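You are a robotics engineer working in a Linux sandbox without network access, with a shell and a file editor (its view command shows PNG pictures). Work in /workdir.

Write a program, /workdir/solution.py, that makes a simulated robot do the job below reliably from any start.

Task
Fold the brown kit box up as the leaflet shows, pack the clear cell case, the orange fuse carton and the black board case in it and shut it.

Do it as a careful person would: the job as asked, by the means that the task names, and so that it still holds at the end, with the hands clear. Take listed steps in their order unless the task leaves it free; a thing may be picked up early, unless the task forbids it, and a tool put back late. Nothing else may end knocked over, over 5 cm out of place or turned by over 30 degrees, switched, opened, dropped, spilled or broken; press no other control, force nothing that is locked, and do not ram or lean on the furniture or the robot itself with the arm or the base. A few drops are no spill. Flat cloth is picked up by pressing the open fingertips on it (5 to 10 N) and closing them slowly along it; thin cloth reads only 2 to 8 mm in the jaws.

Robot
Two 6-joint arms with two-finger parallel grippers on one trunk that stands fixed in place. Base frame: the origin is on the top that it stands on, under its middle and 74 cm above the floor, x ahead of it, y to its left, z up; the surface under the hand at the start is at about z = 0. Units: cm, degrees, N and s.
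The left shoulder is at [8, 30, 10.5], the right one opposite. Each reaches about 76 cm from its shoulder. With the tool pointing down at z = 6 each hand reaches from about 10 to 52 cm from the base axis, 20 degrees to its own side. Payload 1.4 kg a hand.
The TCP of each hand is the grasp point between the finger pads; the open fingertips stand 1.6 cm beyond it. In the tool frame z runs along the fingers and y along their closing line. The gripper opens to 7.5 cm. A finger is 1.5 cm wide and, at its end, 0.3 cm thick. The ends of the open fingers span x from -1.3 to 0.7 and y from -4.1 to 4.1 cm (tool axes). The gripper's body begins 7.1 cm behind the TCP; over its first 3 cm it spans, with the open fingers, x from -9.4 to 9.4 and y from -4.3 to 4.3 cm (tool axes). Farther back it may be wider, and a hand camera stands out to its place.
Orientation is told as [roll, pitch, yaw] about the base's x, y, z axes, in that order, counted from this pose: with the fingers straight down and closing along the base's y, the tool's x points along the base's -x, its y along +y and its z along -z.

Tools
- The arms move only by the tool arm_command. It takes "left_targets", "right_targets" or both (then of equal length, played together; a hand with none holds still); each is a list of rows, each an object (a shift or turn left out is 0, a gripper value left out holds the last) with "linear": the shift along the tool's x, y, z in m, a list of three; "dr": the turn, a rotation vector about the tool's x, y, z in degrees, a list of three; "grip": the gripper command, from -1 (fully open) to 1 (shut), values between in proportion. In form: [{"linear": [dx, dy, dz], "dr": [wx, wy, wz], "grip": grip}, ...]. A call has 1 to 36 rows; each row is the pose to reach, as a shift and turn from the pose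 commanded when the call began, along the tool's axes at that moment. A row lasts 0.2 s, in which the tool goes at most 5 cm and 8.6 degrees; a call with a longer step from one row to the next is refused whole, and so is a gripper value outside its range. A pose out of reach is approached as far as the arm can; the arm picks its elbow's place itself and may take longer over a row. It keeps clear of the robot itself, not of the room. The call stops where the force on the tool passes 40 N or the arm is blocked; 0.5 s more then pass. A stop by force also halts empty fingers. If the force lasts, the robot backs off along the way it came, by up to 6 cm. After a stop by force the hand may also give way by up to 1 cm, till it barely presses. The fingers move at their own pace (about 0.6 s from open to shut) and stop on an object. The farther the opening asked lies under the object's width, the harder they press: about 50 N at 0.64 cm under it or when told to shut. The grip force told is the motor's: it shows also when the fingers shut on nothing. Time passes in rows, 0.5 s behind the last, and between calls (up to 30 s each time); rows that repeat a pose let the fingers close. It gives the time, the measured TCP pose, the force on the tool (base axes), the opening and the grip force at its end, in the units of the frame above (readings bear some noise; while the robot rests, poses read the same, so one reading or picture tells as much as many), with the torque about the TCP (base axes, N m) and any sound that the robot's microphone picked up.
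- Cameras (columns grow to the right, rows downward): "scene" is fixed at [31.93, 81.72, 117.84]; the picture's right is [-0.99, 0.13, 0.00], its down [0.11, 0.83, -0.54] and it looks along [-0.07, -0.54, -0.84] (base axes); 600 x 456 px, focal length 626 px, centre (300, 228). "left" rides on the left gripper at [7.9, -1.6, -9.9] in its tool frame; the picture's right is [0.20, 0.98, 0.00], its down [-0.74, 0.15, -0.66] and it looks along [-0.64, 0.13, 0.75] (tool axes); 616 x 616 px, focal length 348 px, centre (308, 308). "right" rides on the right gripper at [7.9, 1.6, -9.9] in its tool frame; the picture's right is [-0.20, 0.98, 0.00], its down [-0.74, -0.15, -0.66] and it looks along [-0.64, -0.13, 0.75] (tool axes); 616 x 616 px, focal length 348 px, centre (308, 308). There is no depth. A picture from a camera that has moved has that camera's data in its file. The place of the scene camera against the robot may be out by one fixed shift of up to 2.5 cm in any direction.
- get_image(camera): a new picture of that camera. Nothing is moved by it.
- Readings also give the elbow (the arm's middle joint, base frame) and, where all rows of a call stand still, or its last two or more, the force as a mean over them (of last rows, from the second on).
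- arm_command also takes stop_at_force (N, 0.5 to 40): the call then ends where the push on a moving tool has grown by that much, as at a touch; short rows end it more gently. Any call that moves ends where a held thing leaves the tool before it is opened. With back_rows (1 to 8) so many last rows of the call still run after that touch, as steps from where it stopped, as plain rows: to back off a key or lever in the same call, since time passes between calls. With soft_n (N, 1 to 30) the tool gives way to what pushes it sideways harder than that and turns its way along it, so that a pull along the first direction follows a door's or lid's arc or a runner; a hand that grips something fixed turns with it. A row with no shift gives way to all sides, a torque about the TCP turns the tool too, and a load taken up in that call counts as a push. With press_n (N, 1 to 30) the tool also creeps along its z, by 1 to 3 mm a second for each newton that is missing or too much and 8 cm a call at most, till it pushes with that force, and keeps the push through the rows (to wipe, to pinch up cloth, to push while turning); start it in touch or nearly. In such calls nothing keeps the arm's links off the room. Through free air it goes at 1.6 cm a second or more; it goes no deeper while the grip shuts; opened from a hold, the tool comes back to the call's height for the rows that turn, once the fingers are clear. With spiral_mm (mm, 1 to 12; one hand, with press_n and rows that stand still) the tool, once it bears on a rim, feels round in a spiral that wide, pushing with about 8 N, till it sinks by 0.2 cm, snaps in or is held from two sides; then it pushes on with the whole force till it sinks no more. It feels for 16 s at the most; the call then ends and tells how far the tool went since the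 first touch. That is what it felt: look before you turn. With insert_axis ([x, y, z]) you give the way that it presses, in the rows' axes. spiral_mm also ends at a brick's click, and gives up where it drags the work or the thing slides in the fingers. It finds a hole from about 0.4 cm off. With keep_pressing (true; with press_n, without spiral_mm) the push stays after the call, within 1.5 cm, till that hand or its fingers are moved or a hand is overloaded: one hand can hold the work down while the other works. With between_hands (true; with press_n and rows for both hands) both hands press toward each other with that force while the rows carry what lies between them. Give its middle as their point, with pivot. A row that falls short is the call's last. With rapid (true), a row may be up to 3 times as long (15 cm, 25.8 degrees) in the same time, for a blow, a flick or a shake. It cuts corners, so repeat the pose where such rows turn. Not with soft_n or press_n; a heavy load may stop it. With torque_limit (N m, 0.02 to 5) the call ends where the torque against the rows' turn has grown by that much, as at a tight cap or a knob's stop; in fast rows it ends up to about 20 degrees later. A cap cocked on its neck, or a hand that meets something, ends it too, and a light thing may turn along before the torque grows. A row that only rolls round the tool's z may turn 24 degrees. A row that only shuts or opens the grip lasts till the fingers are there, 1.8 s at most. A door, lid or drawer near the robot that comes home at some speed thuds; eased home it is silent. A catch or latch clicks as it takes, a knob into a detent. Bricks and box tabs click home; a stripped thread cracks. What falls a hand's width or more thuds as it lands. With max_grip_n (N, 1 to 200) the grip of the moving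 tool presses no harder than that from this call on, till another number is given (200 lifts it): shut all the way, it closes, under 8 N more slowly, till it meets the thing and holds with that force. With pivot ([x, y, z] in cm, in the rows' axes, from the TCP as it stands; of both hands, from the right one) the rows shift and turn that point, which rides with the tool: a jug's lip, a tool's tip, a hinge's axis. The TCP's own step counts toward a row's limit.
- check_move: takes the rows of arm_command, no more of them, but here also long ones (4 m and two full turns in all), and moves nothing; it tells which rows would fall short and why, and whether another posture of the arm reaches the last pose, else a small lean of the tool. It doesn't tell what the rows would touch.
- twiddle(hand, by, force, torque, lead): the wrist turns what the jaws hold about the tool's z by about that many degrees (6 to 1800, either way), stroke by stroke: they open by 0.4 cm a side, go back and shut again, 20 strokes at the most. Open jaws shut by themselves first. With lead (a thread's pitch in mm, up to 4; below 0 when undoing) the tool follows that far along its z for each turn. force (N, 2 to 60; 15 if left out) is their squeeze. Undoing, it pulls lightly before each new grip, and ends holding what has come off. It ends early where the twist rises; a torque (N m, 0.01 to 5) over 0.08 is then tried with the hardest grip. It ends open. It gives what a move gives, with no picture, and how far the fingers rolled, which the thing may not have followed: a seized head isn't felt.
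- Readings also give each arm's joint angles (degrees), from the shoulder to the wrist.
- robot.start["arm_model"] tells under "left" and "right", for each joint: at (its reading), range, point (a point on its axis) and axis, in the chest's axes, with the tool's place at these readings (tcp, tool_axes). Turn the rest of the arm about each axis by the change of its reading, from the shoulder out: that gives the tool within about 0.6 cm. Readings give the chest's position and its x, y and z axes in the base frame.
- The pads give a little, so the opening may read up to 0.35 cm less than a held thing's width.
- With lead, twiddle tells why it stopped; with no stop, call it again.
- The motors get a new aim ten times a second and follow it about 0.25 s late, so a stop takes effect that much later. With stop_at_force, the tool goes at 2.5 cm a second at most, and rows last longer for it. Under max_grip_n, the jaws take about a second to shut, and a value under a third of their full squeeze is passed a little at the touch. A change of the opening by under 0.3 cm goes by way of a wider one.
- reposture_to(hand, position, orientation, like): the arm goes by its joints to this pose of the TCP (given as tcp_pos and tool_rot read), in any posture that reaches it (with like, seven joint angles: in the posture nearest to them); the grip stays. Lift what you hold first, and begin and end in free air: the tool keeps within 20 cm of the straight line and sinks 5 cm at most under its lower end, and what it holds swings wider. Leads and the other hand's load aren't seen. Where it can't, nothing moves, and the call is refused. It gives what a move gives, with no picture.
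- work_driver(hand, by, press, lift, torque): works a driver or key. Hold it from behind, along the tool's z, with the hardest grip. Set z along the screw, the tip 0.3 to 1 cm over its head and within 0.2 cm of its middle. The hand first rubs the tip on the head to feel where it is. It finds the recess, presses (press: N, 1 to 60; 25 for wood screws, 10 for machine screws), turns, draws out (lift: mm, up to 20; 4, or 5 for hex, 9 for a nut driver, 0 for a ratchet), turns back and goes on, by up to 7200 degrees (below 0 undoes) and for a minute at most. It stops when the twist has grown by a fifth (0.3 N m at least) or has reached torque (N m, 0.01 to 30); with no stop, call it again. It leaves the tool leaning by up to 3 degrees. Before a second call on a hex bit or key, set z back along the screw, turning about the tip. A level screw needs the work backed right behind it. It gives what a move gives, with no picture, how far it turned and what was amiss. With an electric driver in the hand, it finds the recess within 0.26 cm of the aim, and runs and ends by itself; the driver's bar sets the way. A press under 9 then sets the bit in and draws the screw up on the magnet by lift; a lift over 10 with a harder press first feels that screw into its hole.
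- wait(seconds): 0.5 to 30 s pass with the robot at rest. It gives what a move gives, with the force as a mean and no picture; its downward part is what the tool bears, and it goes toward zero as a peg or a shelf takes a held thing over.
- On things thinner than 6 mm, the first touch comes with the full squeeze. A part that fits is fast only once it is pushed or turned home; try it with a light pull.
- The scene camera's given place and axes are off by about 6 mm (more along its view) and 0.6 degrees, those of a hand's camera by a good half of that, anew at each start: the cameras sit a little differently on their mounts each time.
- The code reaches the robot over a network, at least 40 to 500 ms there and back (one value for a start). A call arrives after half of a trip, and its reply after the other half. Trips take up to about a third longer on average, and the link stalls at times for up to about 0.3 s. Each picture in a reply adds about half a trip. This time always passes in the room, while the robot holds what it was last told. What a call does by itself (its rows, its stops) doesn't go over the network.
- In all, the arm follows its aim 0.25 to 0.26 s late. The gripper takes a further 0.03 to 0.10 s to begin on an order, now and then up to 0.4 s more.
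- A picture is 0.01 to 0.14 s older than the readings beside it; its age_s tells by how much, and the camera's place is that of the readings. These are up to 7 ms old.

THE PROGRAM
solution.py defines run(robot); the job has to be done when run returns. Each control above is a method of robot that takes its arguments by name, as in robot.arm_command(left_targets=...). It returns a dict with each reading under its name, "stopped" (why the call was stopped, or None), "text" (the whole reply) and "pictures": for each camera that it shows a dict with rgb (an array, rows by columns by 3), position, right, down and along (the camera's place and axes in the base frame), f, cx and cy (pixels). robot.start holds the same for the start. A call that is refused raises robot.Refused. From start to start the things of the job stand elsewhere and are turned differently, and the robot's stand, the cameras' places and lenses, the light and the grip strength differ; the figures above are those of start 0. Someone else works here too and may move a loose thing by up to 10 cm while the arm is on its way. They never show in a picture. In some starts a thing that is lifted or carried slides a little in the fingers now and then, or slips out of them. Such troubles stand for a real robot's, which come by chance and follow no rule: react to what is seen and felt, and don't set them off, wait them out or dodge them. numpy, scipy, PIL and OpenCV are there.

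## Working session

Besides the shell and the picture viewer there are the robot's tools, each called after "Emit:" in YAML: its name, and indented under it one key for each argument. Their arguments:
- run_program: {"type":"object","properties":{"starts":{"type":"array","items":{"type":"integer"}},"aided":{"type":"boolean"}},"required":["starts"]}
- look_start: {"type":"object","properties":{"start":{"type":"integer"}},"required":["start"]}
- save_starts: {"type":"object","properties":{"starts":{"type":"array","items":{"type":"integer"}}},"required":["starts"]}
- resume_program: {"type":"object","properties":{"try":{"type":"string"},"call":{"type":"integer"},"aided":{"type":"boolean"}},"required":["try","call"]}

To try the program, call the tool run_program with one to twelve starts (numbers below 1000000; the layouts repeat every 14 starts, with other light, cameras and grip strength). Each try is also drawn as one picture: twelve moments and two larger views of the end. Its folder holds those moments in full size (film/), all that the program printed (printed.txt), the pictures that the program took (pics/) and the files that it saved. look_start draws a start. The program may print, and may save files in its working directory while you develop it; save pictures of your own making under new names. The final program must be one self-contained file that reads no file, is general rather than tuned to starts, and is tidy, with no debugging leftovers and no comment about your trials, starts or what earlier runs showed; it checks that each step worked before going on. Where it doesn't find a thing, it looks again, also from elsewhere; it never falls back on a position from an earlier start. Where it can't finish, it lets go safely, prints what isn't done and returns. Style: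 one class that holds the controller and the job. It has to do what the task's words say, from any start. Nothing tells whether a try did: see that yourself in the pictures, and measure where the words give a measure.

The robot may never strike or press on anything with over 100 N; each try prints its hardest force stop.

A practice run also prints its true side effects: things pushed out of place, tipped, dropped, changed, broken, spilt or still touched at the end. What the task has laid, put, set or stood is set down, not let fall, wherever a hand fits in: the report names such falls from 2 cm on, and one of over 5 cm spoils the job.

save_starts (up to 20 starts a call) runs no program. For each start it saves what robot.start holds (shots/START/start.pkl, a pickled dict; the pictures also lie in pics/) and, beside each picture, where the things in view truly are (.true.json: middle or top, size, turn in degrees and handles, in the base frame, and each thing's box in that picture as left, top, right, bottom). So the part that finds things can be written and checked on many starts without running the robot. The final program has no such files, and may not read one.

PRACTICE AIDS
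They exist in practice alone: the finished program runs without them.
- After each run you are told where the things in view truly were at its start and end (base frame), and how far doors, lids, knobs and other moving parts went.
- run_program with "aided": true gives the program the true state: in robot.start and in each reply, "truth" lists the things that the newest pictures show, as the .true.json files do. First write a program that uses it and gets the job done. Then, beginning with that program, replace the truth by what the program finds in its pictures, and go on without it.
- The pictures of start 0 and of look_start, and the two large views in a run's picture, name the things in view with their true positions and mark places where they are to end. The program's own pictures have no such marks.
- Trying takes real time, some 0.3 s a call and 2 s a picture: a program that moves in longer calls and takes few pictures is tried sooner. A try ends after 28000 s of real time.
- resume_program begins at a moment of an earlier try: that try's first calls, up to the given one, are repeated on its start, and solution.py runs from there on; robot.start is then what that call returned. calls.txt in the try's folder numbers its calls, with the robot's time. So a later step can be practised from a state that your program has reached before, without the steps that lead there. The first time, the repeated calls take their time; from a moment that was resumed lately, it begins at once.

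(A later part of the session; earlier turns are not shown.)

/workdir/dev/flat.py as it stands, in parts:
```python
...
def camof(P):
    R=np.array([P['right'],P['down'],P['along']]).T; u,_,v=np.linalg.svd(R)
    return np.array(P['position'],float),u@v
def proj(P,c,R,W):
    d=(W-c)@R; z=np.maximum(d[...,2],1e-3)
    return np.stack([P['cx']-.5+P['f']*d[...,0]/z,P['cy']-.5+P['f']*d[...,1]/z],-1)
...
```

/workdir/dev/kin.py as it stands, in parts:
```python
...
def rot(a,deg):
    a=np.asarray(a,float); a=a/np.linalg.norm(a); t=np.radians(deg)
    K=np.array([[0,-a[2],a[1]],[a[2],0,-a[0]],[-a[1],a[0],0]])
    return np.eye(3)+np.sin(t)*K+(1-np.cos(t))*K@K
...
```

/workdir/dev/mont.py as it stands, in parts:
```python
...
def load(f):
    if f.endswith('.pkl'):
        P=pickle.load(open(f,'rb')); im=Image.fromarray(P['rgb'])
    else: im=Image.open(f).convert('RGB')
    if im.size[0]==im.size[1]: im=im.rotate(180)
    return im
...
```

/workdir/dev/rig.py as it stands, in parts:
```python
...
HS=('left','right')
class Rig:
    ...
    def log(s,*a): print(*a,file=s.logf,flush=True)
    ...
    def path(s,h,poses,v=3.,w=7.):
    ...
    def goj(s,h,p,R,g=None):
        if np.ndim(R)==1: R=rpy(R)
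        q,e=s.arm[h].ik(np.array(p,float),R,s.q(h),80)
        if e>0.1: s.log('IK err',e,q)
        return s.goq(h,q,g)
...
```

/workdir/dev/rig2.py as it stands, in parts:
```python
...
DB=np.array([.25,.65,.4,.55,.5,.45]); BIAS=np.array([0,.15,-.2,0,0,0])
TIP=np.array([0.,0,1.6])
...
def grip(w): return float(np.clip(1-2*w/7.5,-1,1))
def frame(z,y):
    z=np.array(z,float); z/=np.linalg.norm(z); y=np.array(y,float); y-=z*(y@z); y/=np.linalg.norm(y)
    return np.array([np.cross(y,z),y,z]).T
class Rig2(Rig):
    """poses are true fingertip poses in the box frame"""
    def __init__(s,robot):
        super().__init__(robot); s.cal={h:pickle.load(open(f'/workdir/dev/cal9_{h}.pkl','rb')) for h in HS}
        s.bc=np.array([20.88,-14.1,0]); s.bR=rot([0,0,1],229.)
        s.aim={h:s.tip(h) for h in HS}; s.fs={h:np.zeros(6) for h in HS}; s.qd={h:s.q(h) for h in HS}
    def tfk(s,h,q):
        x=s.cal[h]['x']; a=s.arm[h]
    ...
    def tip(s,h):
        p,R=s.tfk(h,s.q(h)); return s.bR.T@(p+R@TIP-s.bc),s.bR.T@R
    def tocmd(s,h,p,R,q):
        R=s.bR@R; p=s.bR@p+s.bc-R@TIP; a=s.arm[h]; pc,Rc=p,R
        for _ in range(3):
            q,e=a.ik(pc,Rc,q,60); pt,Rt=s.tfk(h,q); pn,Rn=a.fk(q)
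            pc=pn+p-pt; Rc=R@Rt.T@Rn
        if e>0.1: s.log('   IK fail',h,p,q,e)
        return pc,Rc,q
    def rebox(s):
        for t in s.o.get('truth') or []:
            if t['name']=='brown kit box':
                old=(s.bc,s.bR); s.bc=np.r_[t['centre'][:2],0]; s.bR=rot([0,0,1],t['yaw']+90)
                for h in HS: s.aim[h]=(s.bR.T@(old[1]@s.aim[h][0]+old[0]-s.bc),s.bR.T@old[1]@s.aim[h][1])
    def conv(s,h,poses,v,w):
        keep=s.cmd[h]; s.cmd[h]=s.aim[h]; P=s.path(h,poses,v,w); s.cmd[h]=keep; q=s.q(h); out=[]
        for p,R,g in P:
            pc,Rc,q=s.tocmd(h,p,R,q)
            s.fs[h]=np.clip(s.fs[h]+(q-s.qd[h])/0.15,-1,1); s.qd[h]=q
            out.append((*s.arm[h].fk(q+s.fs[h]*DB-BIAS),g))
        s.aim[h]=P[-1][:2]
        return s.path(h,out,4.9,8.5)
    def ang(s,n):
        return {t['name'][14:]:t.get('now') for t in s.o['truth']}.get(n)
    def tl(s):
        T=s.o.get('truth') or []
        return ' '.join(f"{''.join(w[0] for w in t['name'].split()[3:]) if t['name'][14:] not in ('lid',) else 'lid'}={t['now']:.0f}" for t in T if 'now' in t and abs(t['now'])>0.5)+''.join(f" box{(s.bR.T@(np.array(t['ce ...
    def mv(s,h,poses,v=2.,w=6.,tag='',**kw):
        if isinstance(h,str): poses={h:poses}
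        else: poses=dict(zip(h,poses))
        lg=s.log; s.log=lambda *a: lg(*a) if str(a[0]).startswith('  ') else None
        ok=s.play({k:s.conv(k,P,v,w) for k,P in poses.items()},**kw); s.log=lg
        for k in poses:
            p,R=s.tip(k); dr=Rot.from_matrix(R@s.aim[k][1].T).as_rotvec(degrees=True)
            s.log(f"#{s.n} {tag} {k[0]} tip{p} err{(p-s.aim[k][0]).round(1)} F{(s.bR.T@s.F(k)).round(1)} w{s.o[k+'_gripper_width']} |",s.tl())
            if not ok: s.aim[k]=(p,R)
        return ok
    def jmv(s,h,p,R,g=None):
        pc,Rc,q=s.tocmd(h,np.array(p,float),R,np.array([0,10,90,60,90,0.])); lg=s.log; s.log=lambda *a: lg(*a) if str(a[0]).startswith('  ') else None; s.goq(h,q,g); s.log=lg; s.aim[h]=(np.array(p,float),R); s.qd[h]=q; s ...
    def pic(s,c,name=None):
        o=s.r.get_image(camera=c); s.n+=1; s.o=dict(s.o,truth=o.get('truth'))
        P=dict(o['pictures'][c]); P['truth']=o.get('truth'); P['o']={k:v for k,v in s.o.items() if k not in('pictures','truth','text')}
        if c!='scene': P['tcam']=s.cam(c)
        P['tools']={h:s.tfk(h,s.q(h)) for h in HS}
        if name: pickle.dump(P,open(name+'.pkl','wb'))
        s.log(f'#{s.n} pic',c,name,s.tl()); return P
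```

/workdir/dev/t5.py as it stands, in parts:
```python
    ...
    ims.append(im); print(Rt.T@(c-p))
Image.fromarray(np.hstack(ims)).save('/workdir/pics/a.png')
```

```bash
cd /workdir; d=$(ls -d runs/* | tail -1); cat $d/log.txt | cut -c1-200
```

```text
#5 hold l tip[ 0.06 -2.57  0.36] err[1.1 1.4 2.9] F[-2.   0.4 11.9] w0.0 |  box[0.9 1.4 0.2] -1 0
#6 pic left None  box[0.9 1.4 0.2] -1 0
TRY 6 1.5 0
#8 down r tip[0.18 9.96 0.58] err[0.2 0.2 0.3] F[-0.3  1.1  6.2] w7.5 |  box[1.  1.4 0.2] -1 0
#9 in r tip[0.07 8.9  0.71] err[0.1 1.1 0.3] F[-3.9  5.2  4.1] w7.5 |  box[1.  1.4 0.2] -1 0
      pad [ 0.07 12.62  0.27] tilt 6.6
#10 up r tip[0.17 8.04 0.91] err[ 0.2  0.2 -0.1] F[-0.7  1.5 -2.2] w7.5 |  box[1.  1.4 0.2] -1 0
      pad [ 0.17 11.75  0.35] tilt 8.6
#11 up r tip[0.47 7.81 1.17] err[ 0.5  0.  -0.2] F[ 0.7  0.9 -2.7] w7.5 |  box[1.  1.4 0.2] -1 0
      pad [ 0.48 11.52  0.58] tilt 9.0
#12 up r tip[0.39 7.86 1.59] err[ 0.4  0.1 -0.2] F[ 0.8  0.6 -1.8] w7.5 |  box[1.  1.4 0.2] -1 0
      pad [ 0.4  11.56  1.  ] tilt 9.0
#13 up r tip[0.35 7.78 2.07] err[ 0.3 -0.  -0.1] F[-0.4  1.  -2.3] w7.5 |  box[1.  1.4 0.2] -1 0
      pad [ 0.36 11.49  1.48] tilt 9.0
#14 up r tip[0.42 7.75 2.49] err[ 0.4 -0.1 -0.1] F[ 0.2  0.6 -2.9] w7.5 |  box[1.  1.4 0.2] -1 0
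      pad [ 0.43 11.45  1.89] tilt 9.1
#15 off r tip[0.27 9.12 3.37] err[ 0.3 -0.1 -0. ] F[ 3.1 -2.7 -3.3] w7.5 |  box[0.9 1.5 0.2] -1 0
TRY 6 3 0
#17 down r tip[-0.06  9.74  0.65] err[-0.1 -0.   0.4] F[-0.4  1.5  5.1] w7.5 |  box[0.9 1.5 0.2] -1 0
#18 in r tip[-0.09  7.75  0.93] err[-0.1  1.4  0.3] F[-1.7  3.7  3.3] w7.5 |  box[0.9 1.5 0.2] -1 0
      pad [-0.12 11.46  0.34] tilt 9.1
#19 up r tip[0.19 6.57 1.17] err[ 0.2  0.2 -0.1] F[ 1.2  0.6 -2.5] w7.5 |  box[0.9 1.5 0.2] -1 0
      pad [ 0.19 10.23  0.39] tilt 11.9
#20 up r tip[0.24 6.31 1.43] err[ 0.2 -0.  -0.2] F[ 2.6 -0.5 -3.2] w7.5 |  box[0.9 1.5 0.2] -1 0
      pad [0.24 9.97 0.64] tilt 12.3
#21 up r tip[0.25 6.34 1.88] err[ 0.2  0.  -0.1] F[ 1.1  0.8 -3.5] w7.5 |  box[0.9 1.5 0.2] -1 0
      pad [ 0.26 10.01  1.08] tilt 12.3
#22 up r tip[0.27 6.34 2.28] err[ 0.3 -0.  -0.1] F[ 0.   0.4 -3.2] w7.5 |  box[0.9 1.5 0.2] -1 0
      pad [ 0.28 10.    1.48] tilt 12.3
#23 up r tip[0.22 6.23 2.68] err[ 0.2 -0.1 -0.1] F[ 3.8  0.  -3.8] w7.5 |  box[0.9 1.5 0.2] -1 0
      pad [0.23 9.89 1.87] tilt 12.4
#24 off r tip[0.06 9.17 3.2 ] err[ 0.1 -0.1 -0.2] F[ 0.7 -1.9 -2.4] w7.5 |  box[0.9 1.5 0.2] -1 0
TRY 6 3 1
#26 down r tip[0.   9.71 0.62] err[ 0.  -0.1  0.3] F[0.2 1.5 5.1] w7.5 |  box[0.9 1.5 0.2] -1 0
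#27 in r tip[-0.05  7.86  0.88] err[-0.1  1.5  0.3] F[-2.7  5.2  2.8] w7.5 |  box[0.9 1.5 0.2] -1 0
      pad [-0.07 11.56  0.31] tilt 8.7
#28 up r tip[0.15 6.46 2.91] err[ 0.1  0.1 -0.1] F[ 0.9  1.3 -2.2] w7.5 |  box[0.9 1.5 0.2] -1 0
      pad [ 0.14 10.12  2.11] tilt 12.3
#29 off r tip[0.12 9.27 3.24] err[ 0.1 -0.  -0.2] F[ 1.8 -1.1 -0.9] w7.5 |  box[0.9 1.5 0.2] -1 0
TRY 15 3 1
#31 down r tip[-0.08  9.96  1.24] err[-0.1  0.1  0.4] F[-5.5  4.4  5.4] w7.5 |  box[0.9 1.5 0.2] -1 0
#32 in r tip[-0.11  8.13  1.52] err[-0.1  1.6  0.3] F[-5.1  8.2  4.9] w7.5 |  box[0.9 1.5 0.2] -1 0
      pad [-0.14 11.7   0.39] tilt 17.6
#33 up r tip[0.28 6.54 3.42] err[ 0.3  0.  -0.2] F[ 0.4  1.  -2.2] w7.5 |  box[1.  1.6 0.2] -1 0
      pad [ 0.28 10.03  2.06] tilt 21.3
#34 off r tip[0.1  9.32 3.76] err[ 0.1 -0.1 -0.2] F[-1.2 -1.5 -3.7] w7.5 |  box[1.  1.6 0.2] -1 0
TRY 6 4.5 1
#36 down r tip[0.04 9.71 0.63] err[ 0.  -0.1  0.3] F[-1.5  1.5  7.9] w7.49 |  box[1.  1.6 0.2] -1 0
#37 in r tip[-0.21  6.19  1.12] err[-0.2  1.3  0.3] F[0.4 2.  2.9] w7.5 |  box[1.  1.6 0.2] -1 0
      pad [-0.24  9.86  0.34] tilt 12.1
#38 up r tip[0.35 4.86 3.02] err[ 0.4 -0.  -0.2] F[ 2.1 -0.9 -4. ] w7.5 |  box[1.  1.6 0.2] -1 0
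      pad [0.35 8.47 2.01] tilt 15.6
#39 off r tip[0.19 9.22 3.3 ] err[ 0.2 -0.1 -0.1] F[ 1.4 -1.4 -1.8] w7.5 |  box[1.  1.6 0.2] -1 0
#40 pic right p1  box[1.  1.6 0.2] -1 0
```

```bash
cd /workdir; python3 - <<'E'
s=open('/workdir/dev/rig2.py').read()
a=s.index("    def conv("); b=s.index("    def ang(")
s=s[:a]+'''    def conv(s,h,poses,v,w):
        """pose = (tip, R[, grip[, force on the world[, contact offset in tool]]])"""
        keep=s.cmd[h]; q=s.qd[h]; out=[]; a=s.arm[h]
        for t in poses:
            F1=np.array(t[3] if len(t)>3 else [0,0,0],float); off=np.array(t[4] if len(t)>4 else [0,0,0],float); F0=s.Fd[h]
            s.cmd[h]=s.aim[h]; P=s.path(h,[t[:3]],v,w); n=int(np.ceil(np.linalg.norm(F1-F0)/s.dF))
            if n>len(P):
                p0,Ra=s.aim[h]; rv=Rot.from_matrix(Ra.T@t[1]).as_rotvec()
                P=[(p0+(np.array(t[0])-p0)*i/n,Ra@Rot.from_rotvec(rv*i/n).as_matrix(),P[0][2]) for i in range(1,n+1)]
            for i,(p,R,g) in enumerate(P):
                pc,Rc,q=s.tocmd(h,p,R,q); F=s.bR@(F0+(F1-F0)*(i+1)/len(P))
                s.fs[h]=np.clip(s.fs[h]+(q-s.qd[h])/0.15,-1,1); s.qd[h]=q
                pp,RR,PP,A=a.fk(q,True); tau=np.cross(A,(pp+RR@(TIP+off)-PP)/100)@F
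                s.qc[h]=q+s.fs[h]*DB-BIAS+np.degrees(tau/KP)
                out.append((*a.fk(s.qc[h]),g))
            s.aim[h]=P[-1][:2]; s.Fd[h]=F1
        s.cmd[h]=keep
        return s.path(h,out,4.9,8.5)
'''+s[b:]
s=s.replace("TIP=","KP=np.array([80,80,80,10,10,10.])\nTIP=",1)
s=s.replace("s.qd={h:s.q(h) for h in HS}\n","s.qd={h:s.q(h) for h in HS}; s.Fd={h:np.zeros(3) for h in HS}; s.qc={}; s.dF=3; s.rec=[]\n")
s=s.replace("s.qd[h]=q; s.fs[h]=np.zeros(6)","s.qd[h]=q; s.fs[h]=np.zeros(6); s.Fd[h]=np.zeros(3)")
s=s.replace("            if not ok: s.aim[k]=(p,R)","            s.rec.append((k,s.qc[k],s.q(k),s.F(k),s.o[k+'_wrist_torque'])); pickle.dump(s.rec,open('rec.pkl','wb'))\n            if not ok: s.aim[k]=(p,R); s.Fd[k]=np.zeros(3)")
open('/workdir/dev/rig2.py','w').write(s)
E
cat > solution.py <<'E'
import sys; sys.path.insert(0,'/workdir/dev')
from rig2 import *
def run(robot):
    g=Rig2(robot); B=g.bR.T; lg=g.log; g.log=lambda *a:0
    g.goj('left',[28,30,18],[0,-15,0]); g.goj('right',[28,-30,16],[0,-10,0],-1); g.goj('left',[26,14,14],[0,0,-30],1); g.log=lg
    RL=B@rpy([0,-30,-65])
    g.jmv('left',[-1,-4,5],RL,1)
    g.mv('left',[([-1,-4,1.5],RL),([-1,-4,0.3],RL),([-1,-4,0.3],RL,1,[0,0,-15])],v=1,tag='hold')
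    g.pic('left'); g.rebox()
    def P(y,z,tilt,F=(0,0,0)):
        R=rot([1,0,0],-tilt)@frame([0,0,-1],[0,-1,0]); return (np.array([0,y,z])+R@[0,3.75,0],R,None,F,[0,-3.75,0])
    def pad():
        p,R=g.tip('right'); return f"      pad {p-R@[0,3.75,0]} tilt {np.degrees(np.arcsin(-R[1,2])):.1f}"
    for tilt,N,fast in ((8,4,0),(8,8,0),(8,8,1),(15,8,1),(8,12,1)):
        g.log('TRY',tilt,N,fast); g.rebox()
        g.jmv('right',*P(14,4,tilt)[:2],-1)
        g.mv('right',[P(13.6,0.5,tilt),P(13.5,0,tilt,[0,0,-1])],v=1,tag='down')
        g.mv('right',[P(13,0,tilt,[0,-N,-1])],v=0.5,tag='in'); g.log(pad())
        best=0
        for z in ((1.8,) if fast else (0.3,0.6,1.0,1.4,1.8)):
            g.mv('right',[P(9.15+np.sqrt(3.85**2-z*z),z,tilt,[0,-N,1])],v=0.6 if fast else 0.4,tag='up'); a=g.ang('left side'); g.log(pad())
            if a<best-3 or (z>0.9 and a<2): break
            best=max(a,best)
        if g.ang('left side')>25: break
        g.mv('right',[P(13,3,tilt)],tag='off')
    g.pic('right','p1')
    if g.ang('left side')<25: return
    for y,z in ((11.5,1.6),(10.5,1.8),(9.3,2),(8.5,2.2),(7.7,2.0),(7,1.8)):
        g.mv('right',[P(y,z,22)],v=0.5,tag='push'); g.log(pad())
        g.mv('right',[P(13,z,22)],v=1,tag='back')
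    g.pic('right','p9'); g.pic('left','p9l')
    g.o=g.r.wait(seconds=10); g.log(g.tl())
    g.o=g.r.wait(seconds=30); g.log(g.tl())
E
cat > dev/kp.py <<'E'
import sys,pickle; sys.path.insert(0,'/workdir/dev')
from rig2 import *
st=pickle.load(open('/workdir/shots/9/start.pkl','rb')); X=[];Y=[]
for h,qc,q,F,T in pickle.load(open(sys.argv[1]+'/rec.pkl','rb')):
    p,R,P,A=Arm(st,h).fk(q,True); Y.append(np.cross(A,(p-P)/100)@F+A@np.array(T)); X.append(np.radians(q-qc))
X=np.array(X);Y=np.array(Y)
for j in range(6): k=np.polyfit(X[:,j],Y[:,j],1); print(j,k,np.std(Y[:,j]),np.std(Y[:,j]-np.polyval(k,X[:,j])))
E
```

```text
(no output)
```

Emit:
run_program:
  starts: [9]
  aided: true

```text
start 9: the program ran to its end; ended at 55 s after 38 calls; force stops 0; side effects: kit box is still touched; picture: runs/010_start9/film.png
truly, at the start (base frame, cm): brown kit box middle [20.9, -14.1, 0.2], turned 139.0 degrees; clear cell case middle [0.9, -11.5, 1.2], turned 148.0 degrees; brown kit box inside top [20.8, -14.3, 0.3], turned 139.0 degrees; orange fuse carton middle [20.2, 21.5, 1.4], turned -114.0 degrees; black board case middle [10.8, -47.2, 1.1], turned 38.0 degrees; parts bin middle [53.5, 35.0, 6.3], turned -90.0 degrees; brown kit box left side middle [29.2, -21.5, 0.2], turned to 0.0 degrees (shut 90.0, open 0.0); brown kit box left front ear middle [34.8, -15.1, 0.2], turned to 0.0 degrees (shut 90.0, open 0.0); brown kit box left back ear middle [23.7, -27.7, 0.2], turned to 0.0 degrees (shut 90.0, open 0.0); leaflet middle [54.7, -15.6, 13.3], turned -85.0 degrees; brown kit box left lid wing middle [17.6, -33.2, 0.2], turned to 0.0 degrees (shut 90.0, open 0.0); brown kit box front wall middle [26.4, -7.8, 0.2], turned to -0.0 degrees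 (shut 90.0, open 0.0); brown kit box back wall middle [15.3, -20.4, 0.2], turned to -0.0 degrees (shut 90.0, open 0.0); brown kit box wall top middle [27.9, -6.1, 0.2], turned to -0.0 degrees (shut 90.0, open 0.0); brown kit box inner wall middle [29.4, -4.4, 0.2], turned to 0.0 degrees (shut 90.0, open 0.0); brown kit box lid middle [10.2, -26.3, 0.2], turned to -0.0 degrees (shut 90.0, open 0.0)
truly, at the end (base frame, cm): brown kit box middle [20.5, -13.9, 0.2], turned 138.0 degrees; clear cell case middle [0.9, -11.5, 1.2], turned 148.0 degrees; brown kit box inside top [20.4, -14.1, 0.3], turned 138.0 degrees; orange fuse carton middle [20.2, 21.5, 1.4], turned -114.0 degrees; black board case middle [10.8, -47.2, 1.1], turned 38.0 degrees; brown kit box left side middle [28.8, -21.4, 0.3], turned to 5.7 degrees (shut 90.0, open 0.0); brown kit box right side middle [12.3, -6.5, 0.2], turned to 0.1 degrees (shut 90.0, open 0.0); brown kit box front wall middle [26.1, -7.7, 0.2], turned to 0.1 degrees (shut 90.0, open 0.0); brown kit box left front ear middle [34.4, -15.1, 0.3], turned to -0.0 degrees (shut 90.0, open 0.0); brown kit box right front ear middle [18.0, -0.2, 0.2], turned to 0.2 degrees (shut 90.0, open 0.0); brown kit box left back ear middle [23.2, -27.5, 0.3], turned to 0.0 degrees (shut 90.0, open 0.0); brown kit box wall top middle [27.7, -6.0, 0.2], turned to -0.0 degrees (shut 90.0, open 0.0); brown kit box back wall middle [14.9, -20.2, 0.2], turned to 0.2 degrees (shut 90.0, open 0.0); brown kit box right back ear middle [6.7, -12.7, 0.2], turned to 0.2 degrees (shut 90.0, open 0.0); brown kit box inner wall middle [29.2, -4.4, 0.2], turned to -0.0 degrees (shut 90.0, open 0.0); brown kit box left lid wing middle [17.0, -33.0, 0.2], turned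 to -0.0 degrees (shut 90.0, open 0.0)
truly, parts that move: brown kit box left side turns from 90 (shut) to 0 (open) degrees: 0 at the start, 0 to 21.7 on the way, 5.7 at the end; brown kit box left front ear turns from 90 (shut) to 0 (open) degrees: 0 at the start, 0 to 0 on the way, -0 at the end; brown kit box left back ear turns from 90 (shut) to 0 (open) degrees: 0 at the start, 0 to 0 on the way, 0 at the end; brown kit box left lid wing turns from 90 (shut) to 0 (open) degrees: 0 at the start, 0 to 0 on the way, -0 at the end; brown kit box front wall turns from 90 (shut) to 0 (open) degrees: -0 at the start, -0 to 0.1 on the way, 0.1 at the end; brown kit box back wall turns from 90 (shut) to 0 (open) degrees: -0 at the start, -0 to 0.2 on the way, 0.2 at the end; brown kit box wall top turns from 90 (shut) to 0 (open) degrees: -0 at the start, -0 to -0 on the way, -0 at the end; brown kit box inner wall turns from 90 (shut) to 0 (open) degrees: 0 at the start, 0 to 0 on the way, -0 at the end
```

```bash
cd /workdir; d=$(ls -d runs/* | tail -1); cat $d/log.txt | cut -c1-200; python3 dev/kp.py $d
```

```text
#5 hold l tip[-1.01 -4.62  0.07] err[-0.  -0.6 -0.2] F[ 0.   1.3 17.1] w0.0 |  box[-0.   0.   0.2] 0 0
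#6 pic left None  box[-0.   0.   0.2] 0 0
TRY 8 4 0
#8 down r tip[0.14 9.92 0.44] err[ 0.1  0.1 -0.1] F[0.5 1.1 4.6] w7.5 |  box[0.  0.  0.2] 0 0
#9 in r tip[0.16 8.87 0.61] err[ 0.2 -0.4  0.1] F[-1.3  6.4  2. ] w7.5 |  box[0.  0.  0.2] 0 0
      pad [ 0.17 12.58  0.02] tilt 9.0
#10 up r tip[0.26 8.91 0.67] err[ 0.3 -0.4 -0.2] F[ 0.2  3.4 -3.5] w7.5 | ls=1 box[0.  0.  0.2] 0 0
      pad [ 0.28 12.61  0.08] tilt 9.0
#11 up r tip[0.18 8.9  0.92] err[ 0.2 -0.3 -0.2] F[ 0.8  4.8 -4.5] w7.5 | ls=4 box[0.  0.  0.2] 0 0
      pad [ 0.19 12.6   0.34] tilt 8.9
#12 up r tip[0.96 7.3  1.63] err[ 1.  -1.9  0.1] F[-0.5  2.4 -3.9] w7.5 | ls=1 box[0.  0.  0.2] 0 0
      pad [ 1.02 10.96  0.84] tilt 12.3
#13 off r tip[0.03 8.73 3.4 ] err[ 0.  -0.6 -0.1] F[ 0.3 -1.3 -4.6] w7.5 | ls=1 box[0.  0.  0.2] 0 0
TRY 8 8 0
#15 down r tip[-0.09  9.55  0.53] err[-0.1 -0.2  0. ] F[0.6 0.  4.6] w7.5 | ls=1 box[0.  0.  0.2] 0 0
#16 in r tip[0.05 8.8  0.65] err[ 0.  -0.5  0.1] F[-5.1 10.1  1.8] w7.5 | ls=1 box[0.  0.  0.2] 0 0
      pad [ 0.07 12.49  0.02] tilt 9.6
#17 up r tip[0.05 8.83 0.81] err[ 0.  -0.4 -0. ] F[ 0.1  8.7 -4.1] w7.5 | ls=3 box[0.  0.  0.2] 0 0
      pad [ 0.06 12.54  0.22] tilt 9.1
#18 up r tip[0.05 8.8  0.99] err[ 0.  -0.4 -0.1] F[ 0.2  7.7 -4.1] w7.5 | ls=6 box[0.  0.  0.2] 0 0
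      pad [ 0.06 12.5   0.4 ] tilt 9.2
#19 up r tip[0.06 8.78 1.27] err[ 0.1 -0.4 -0.3] F[ 0.5  8.5 -4.5] w7.5 | ls=10 box[0.  0.  0.2] 0 0
      pad [ 0.09 12.48  0.67] tilt 9.2
#20 up r tip[0.1  8.7  1.59] err[ 0.1 -0.3 -0.3] F[ 0.6  9.7 -4.8] w7.5 | ls=14 box[ 0.1 -0.1  0.2] 0 0
      pad [ 0.11 12.4   1.  ] tilt 9.1
#21 up r tip[1.24 5.06 2.86] err[ 1.2 -3.8  0.5] F[-1.7  2.  -2.4] w7.5 |  box[ 0.1 -0.1  0.2] 0 0
      pad [1.37 8.65 1.79] tilt 16.6
#22 off r tip[0.42 8.86 3.47] err[ 0.4 -0.4 -0.1] F[ 0.3 -1.1 -2.4] w7.5 |  box[ 0.1 -0.1  0.2] 0 0
TRY 8 8 1
#24 down r tip[-0.24  9.48  0.57] err[-0.2 -0.3  0. ] F[2.3 0.5 3.1] w7.49 |  box[0.  0.  0.2] 0 0
#25 in r tip[-0.03  8.84  0.65] err[-0.  -0.4  0.1] F[-2.1 11.2  0.9] w7.5 |  box[0.  0.  0.2] 0 0
      pad [-0.01 12.54  0.03] tilt 9.5
#26 up r tip[1.23 5.21 2.78] err[ 1.2 -3.6  0.5] F[ 0.9 -0.7 -2.1] w7.5 |  box[0.  0.  0.2] 0 0
      pad [1.33 8.81 1.73] tilt 16.3
#27 off r tip[0.45 8.78 3.45] err[ 0.4 -0.5 -0.1] F[-2.   1.8 -1.7] w7.5 |  box[0.  0.  0.2] 0 0
TRY 15 8 1
#29 down r tip[-0.09  9.98  0.99] err[-0.1  0.1  0. ] F[1.6 1.  5.4] w7.5 |  box[0.  0.  0.2] 0 0
#30 in r tip[-0.07  8.97  1.16] err[-0.1 -0.4  0.2] F[-4.9 11.6 -0.2] w7.5 |  box[0.  0.  0.2] 0 0
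      pad [-0.04 12.56  0.1 ] tilt 16.4
#31 up r tip[1.37 4.9  3.75] err[ 1.4 -4.   1. ] F[-0.4  1.  -2.4] w7.5 | ls=1 box[0.  0.  0.2] 0 0
      pad [1.57 8.32 2.22] tilt 24.3
#32 off r tip[0.46 8.87 4.06] err[ 0.5 -0.5  0.1] F[ 3.2 -3.3 -2.2] w7.5 | ls=1 box[0.  0.  0.2] 0 0
TRY 8 12 1
#34 down r tip[-0.11  9.51  0.55] err[-0.1 -0.3  0. ] F[-0.8  0.9  6.1] w7.49 | ls=1 box[0.  0.  0.2] 0 0
#35 in r tip[0.18 8.73 0.66] err[ 0.2 -0.6  0.1] F[-2.8 15.6  3. ] w7.5 | ls=1 box[0.  0.  0.2] 0 0
      pad [ 0.21 12.43  0.03] tilt 9.7
#36 up r tip[0.37 8.25 2.07] err[ 0.4 -0.6 -0.3] F[-0.4 12.  -3.5] w7.5 | ls=22 box[ 0.  -0.4  0.2] -1 0
      pad [ 0.4  11.94  1.43] tilt 9.9
#37 off r tip[-0.05  9.03  3.32] err[-0.1 -0.3 -0.2] F[ 2.9 -4.4 -2.9] w7.5 | ls=6 box[ 0.  -0.4  0.2] -1 0
#38 pic right p1 ls=6 box[ 0.  -0.4  0.2] -1 0
0 [65.12 -0.07] 0.9663882484282523 0.2432493033203883
1 [69.66 -0.67] 1.504594481162694 0.4393287051163059
2 [79.23 -0.23] 1.6627656028323088 0.6403661299961648
3 [14.06 -0.09] 0.899761761486711 0.518071891614102
4 [11.17  0.06] 0.7216379069746368 0.15839641956590209
5 [10.76 -0.02] 0.24027671079347132 0.06346775765267255
```

```bash
cd /workdir
cat > dev/top.py <<'E'
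import sys,json; sys.path.insert(0,'/workdir/dev')
from flat import *
from PIL import Image
ims=[];S=3.6
for i in range(14):
    P=pickle.load(open(f'/workdir/shots/{i}/start.pkl','rb'))['pictures']['scene']; c,R=camof(P)
    gy,gx=np.meshgrid(np.arange(70,-60,-1/S),np.arange(80,-20,-1/S))
    u=proj(P,c,R,np.stack([gx,gy,0*gx],-1)).astype('f'); im=cv2.remap(P['rgb'],u[...,0],u[...,1],cv2.INTER_LINEAR)
    px=lambda x,y:(int((70-y)*S),int((80-x)*S))
    T={}
    for cc in ('scene','left','right'):
        for t in json.load(open(f'/workdir/shots/{i}/pics/000_{cc}.true.json'))['things']: T[t['name']]=t
    for n in ('leaflet','parts bin'):
        if n in T:
            t=T[n]; Rz=rot([0,0,1],t['yaw'])[:2,:2]; pts=[px(*(t['centre'][:2]+Rz@(np.array(s)*t['size'][:2])/2)) for s in ((1,1),(1,-1),(-1,-1),(-1,1))]
            cv2.polylines(im,[np.array(pts)],True,(255,0,0),1)
    for p in ((6,30),(6,-30),(0,0)): cv2.circle(im,px(*p),int(5*S),(255,255,0),1)
    for x in (20,30,40):
        for y in (-20,-10,0,10,20): cv2.circle(im,px(x,y),2,(255,0,255) if y else (0,255,0),-1)
    cv2.putText(im,str(i),(5,25),0,0.9,(255,0,0),2); ims.append(im)
ims+=[ims[0]*0]*2
Image.fromarray(np.vstack([np.hstack(ims[4*k:4*k+4]) for k in range(4)])).save('/workdir/pics/a.png')
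E
python3 dev/top.py
```

```text
(no output)
```

View /workdir/pics/a.png

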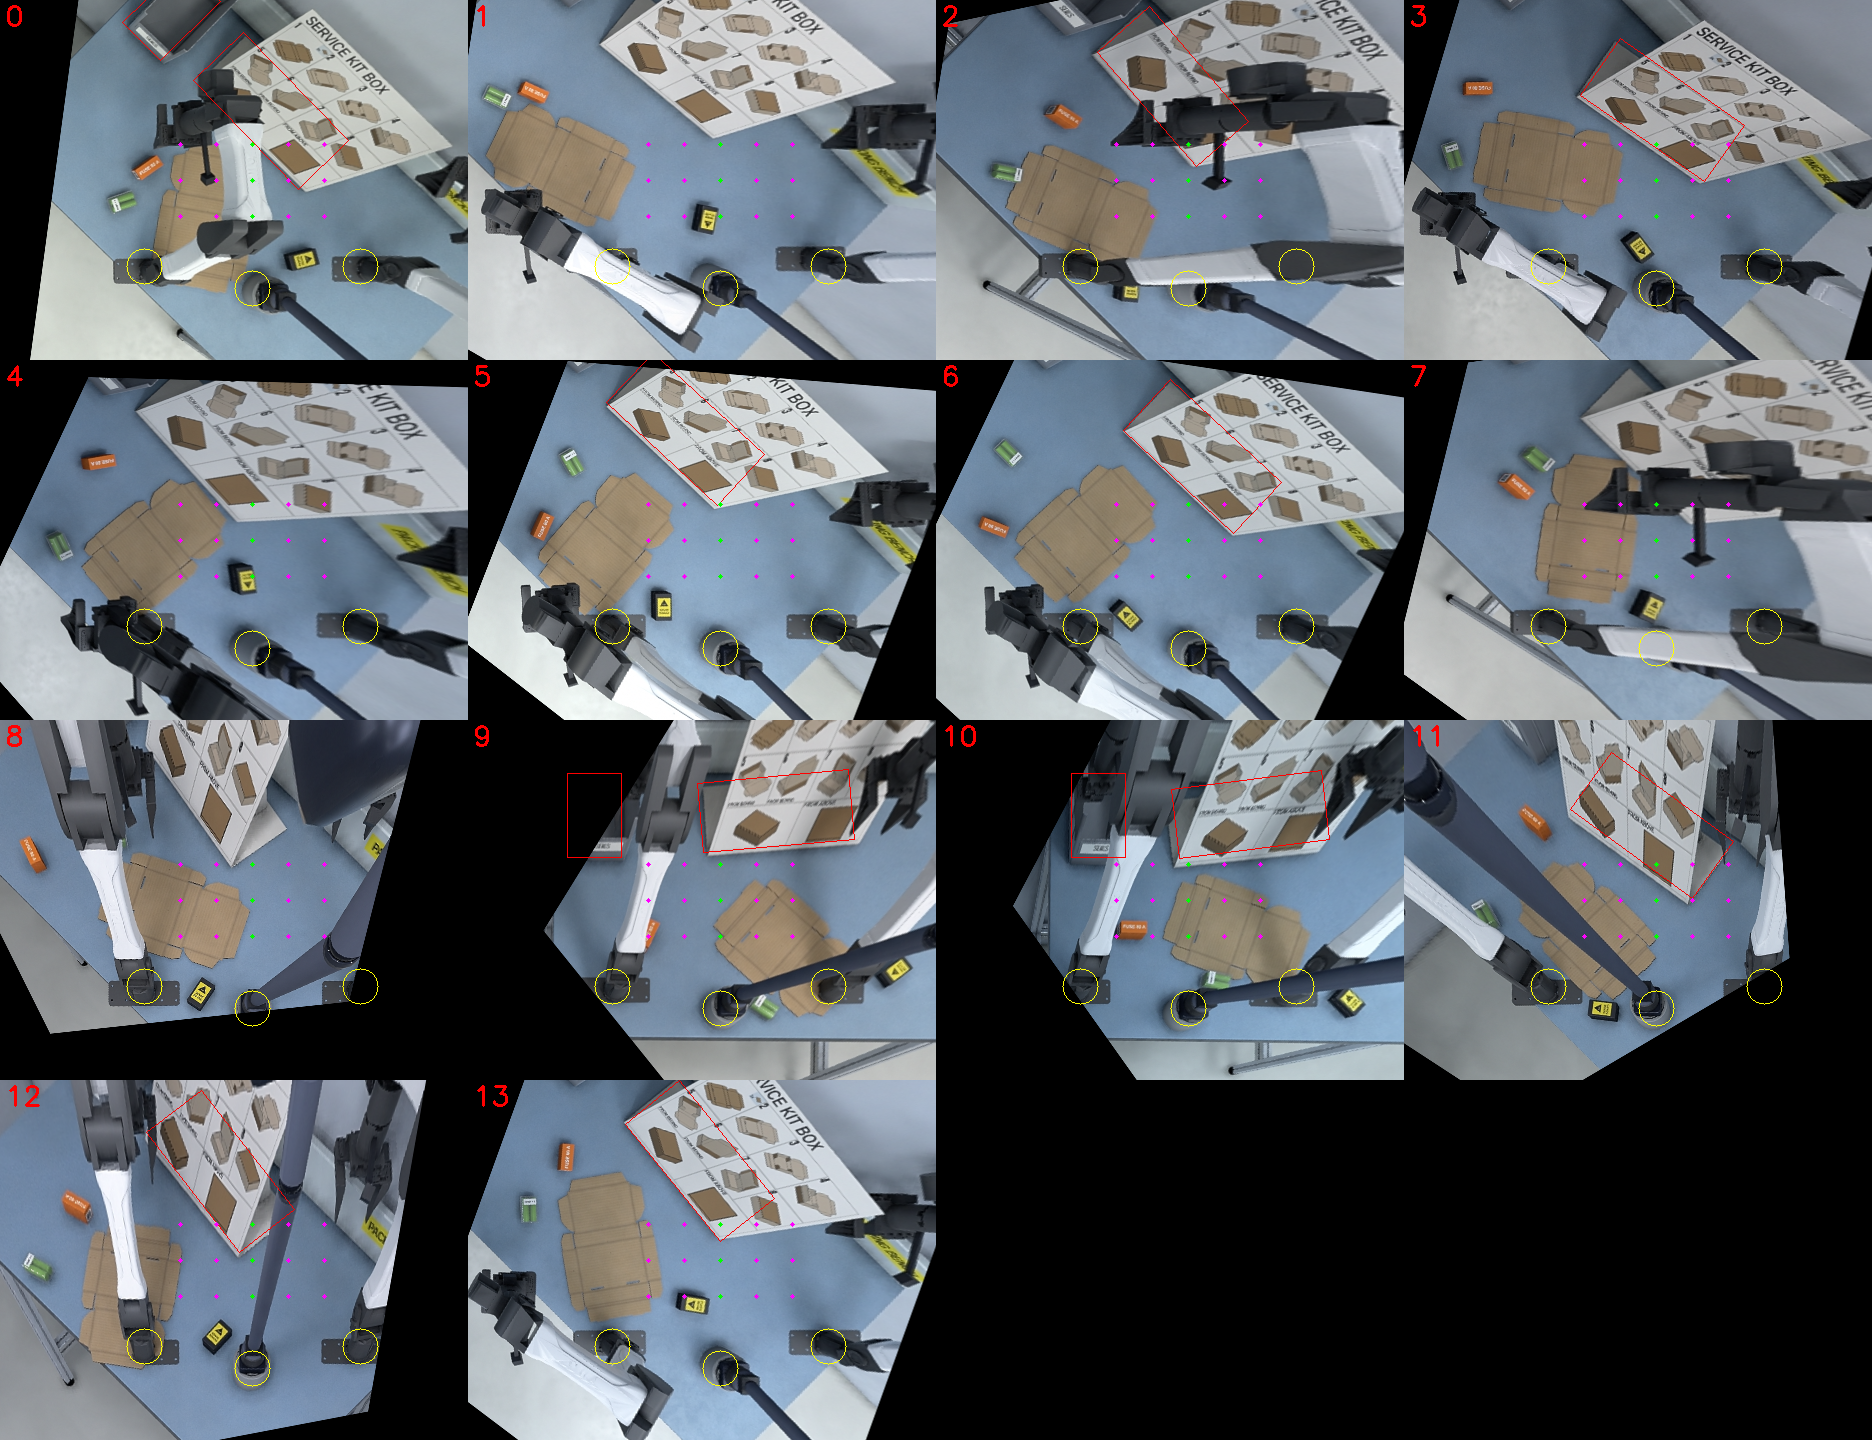

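```bash
cd /workdir; ls; ls dev runs
```

```text
dev
pics
runs
shots
solution.py
start0
tab.py
dev:
D9.pkl
E9.pkl
__pycache__
cal9_left.pkl
cal9_right.pkl
flat.py
kin.py
kp.py
mont.py
rig.py
rig2.py
t1.py
t2.py
t3.py
t4.py
t5.py
top.py

runs:
002_start0
003_start10
004_start9
005_start9
006_start9
007_start9
008_start9
009_start9
010_start9
```

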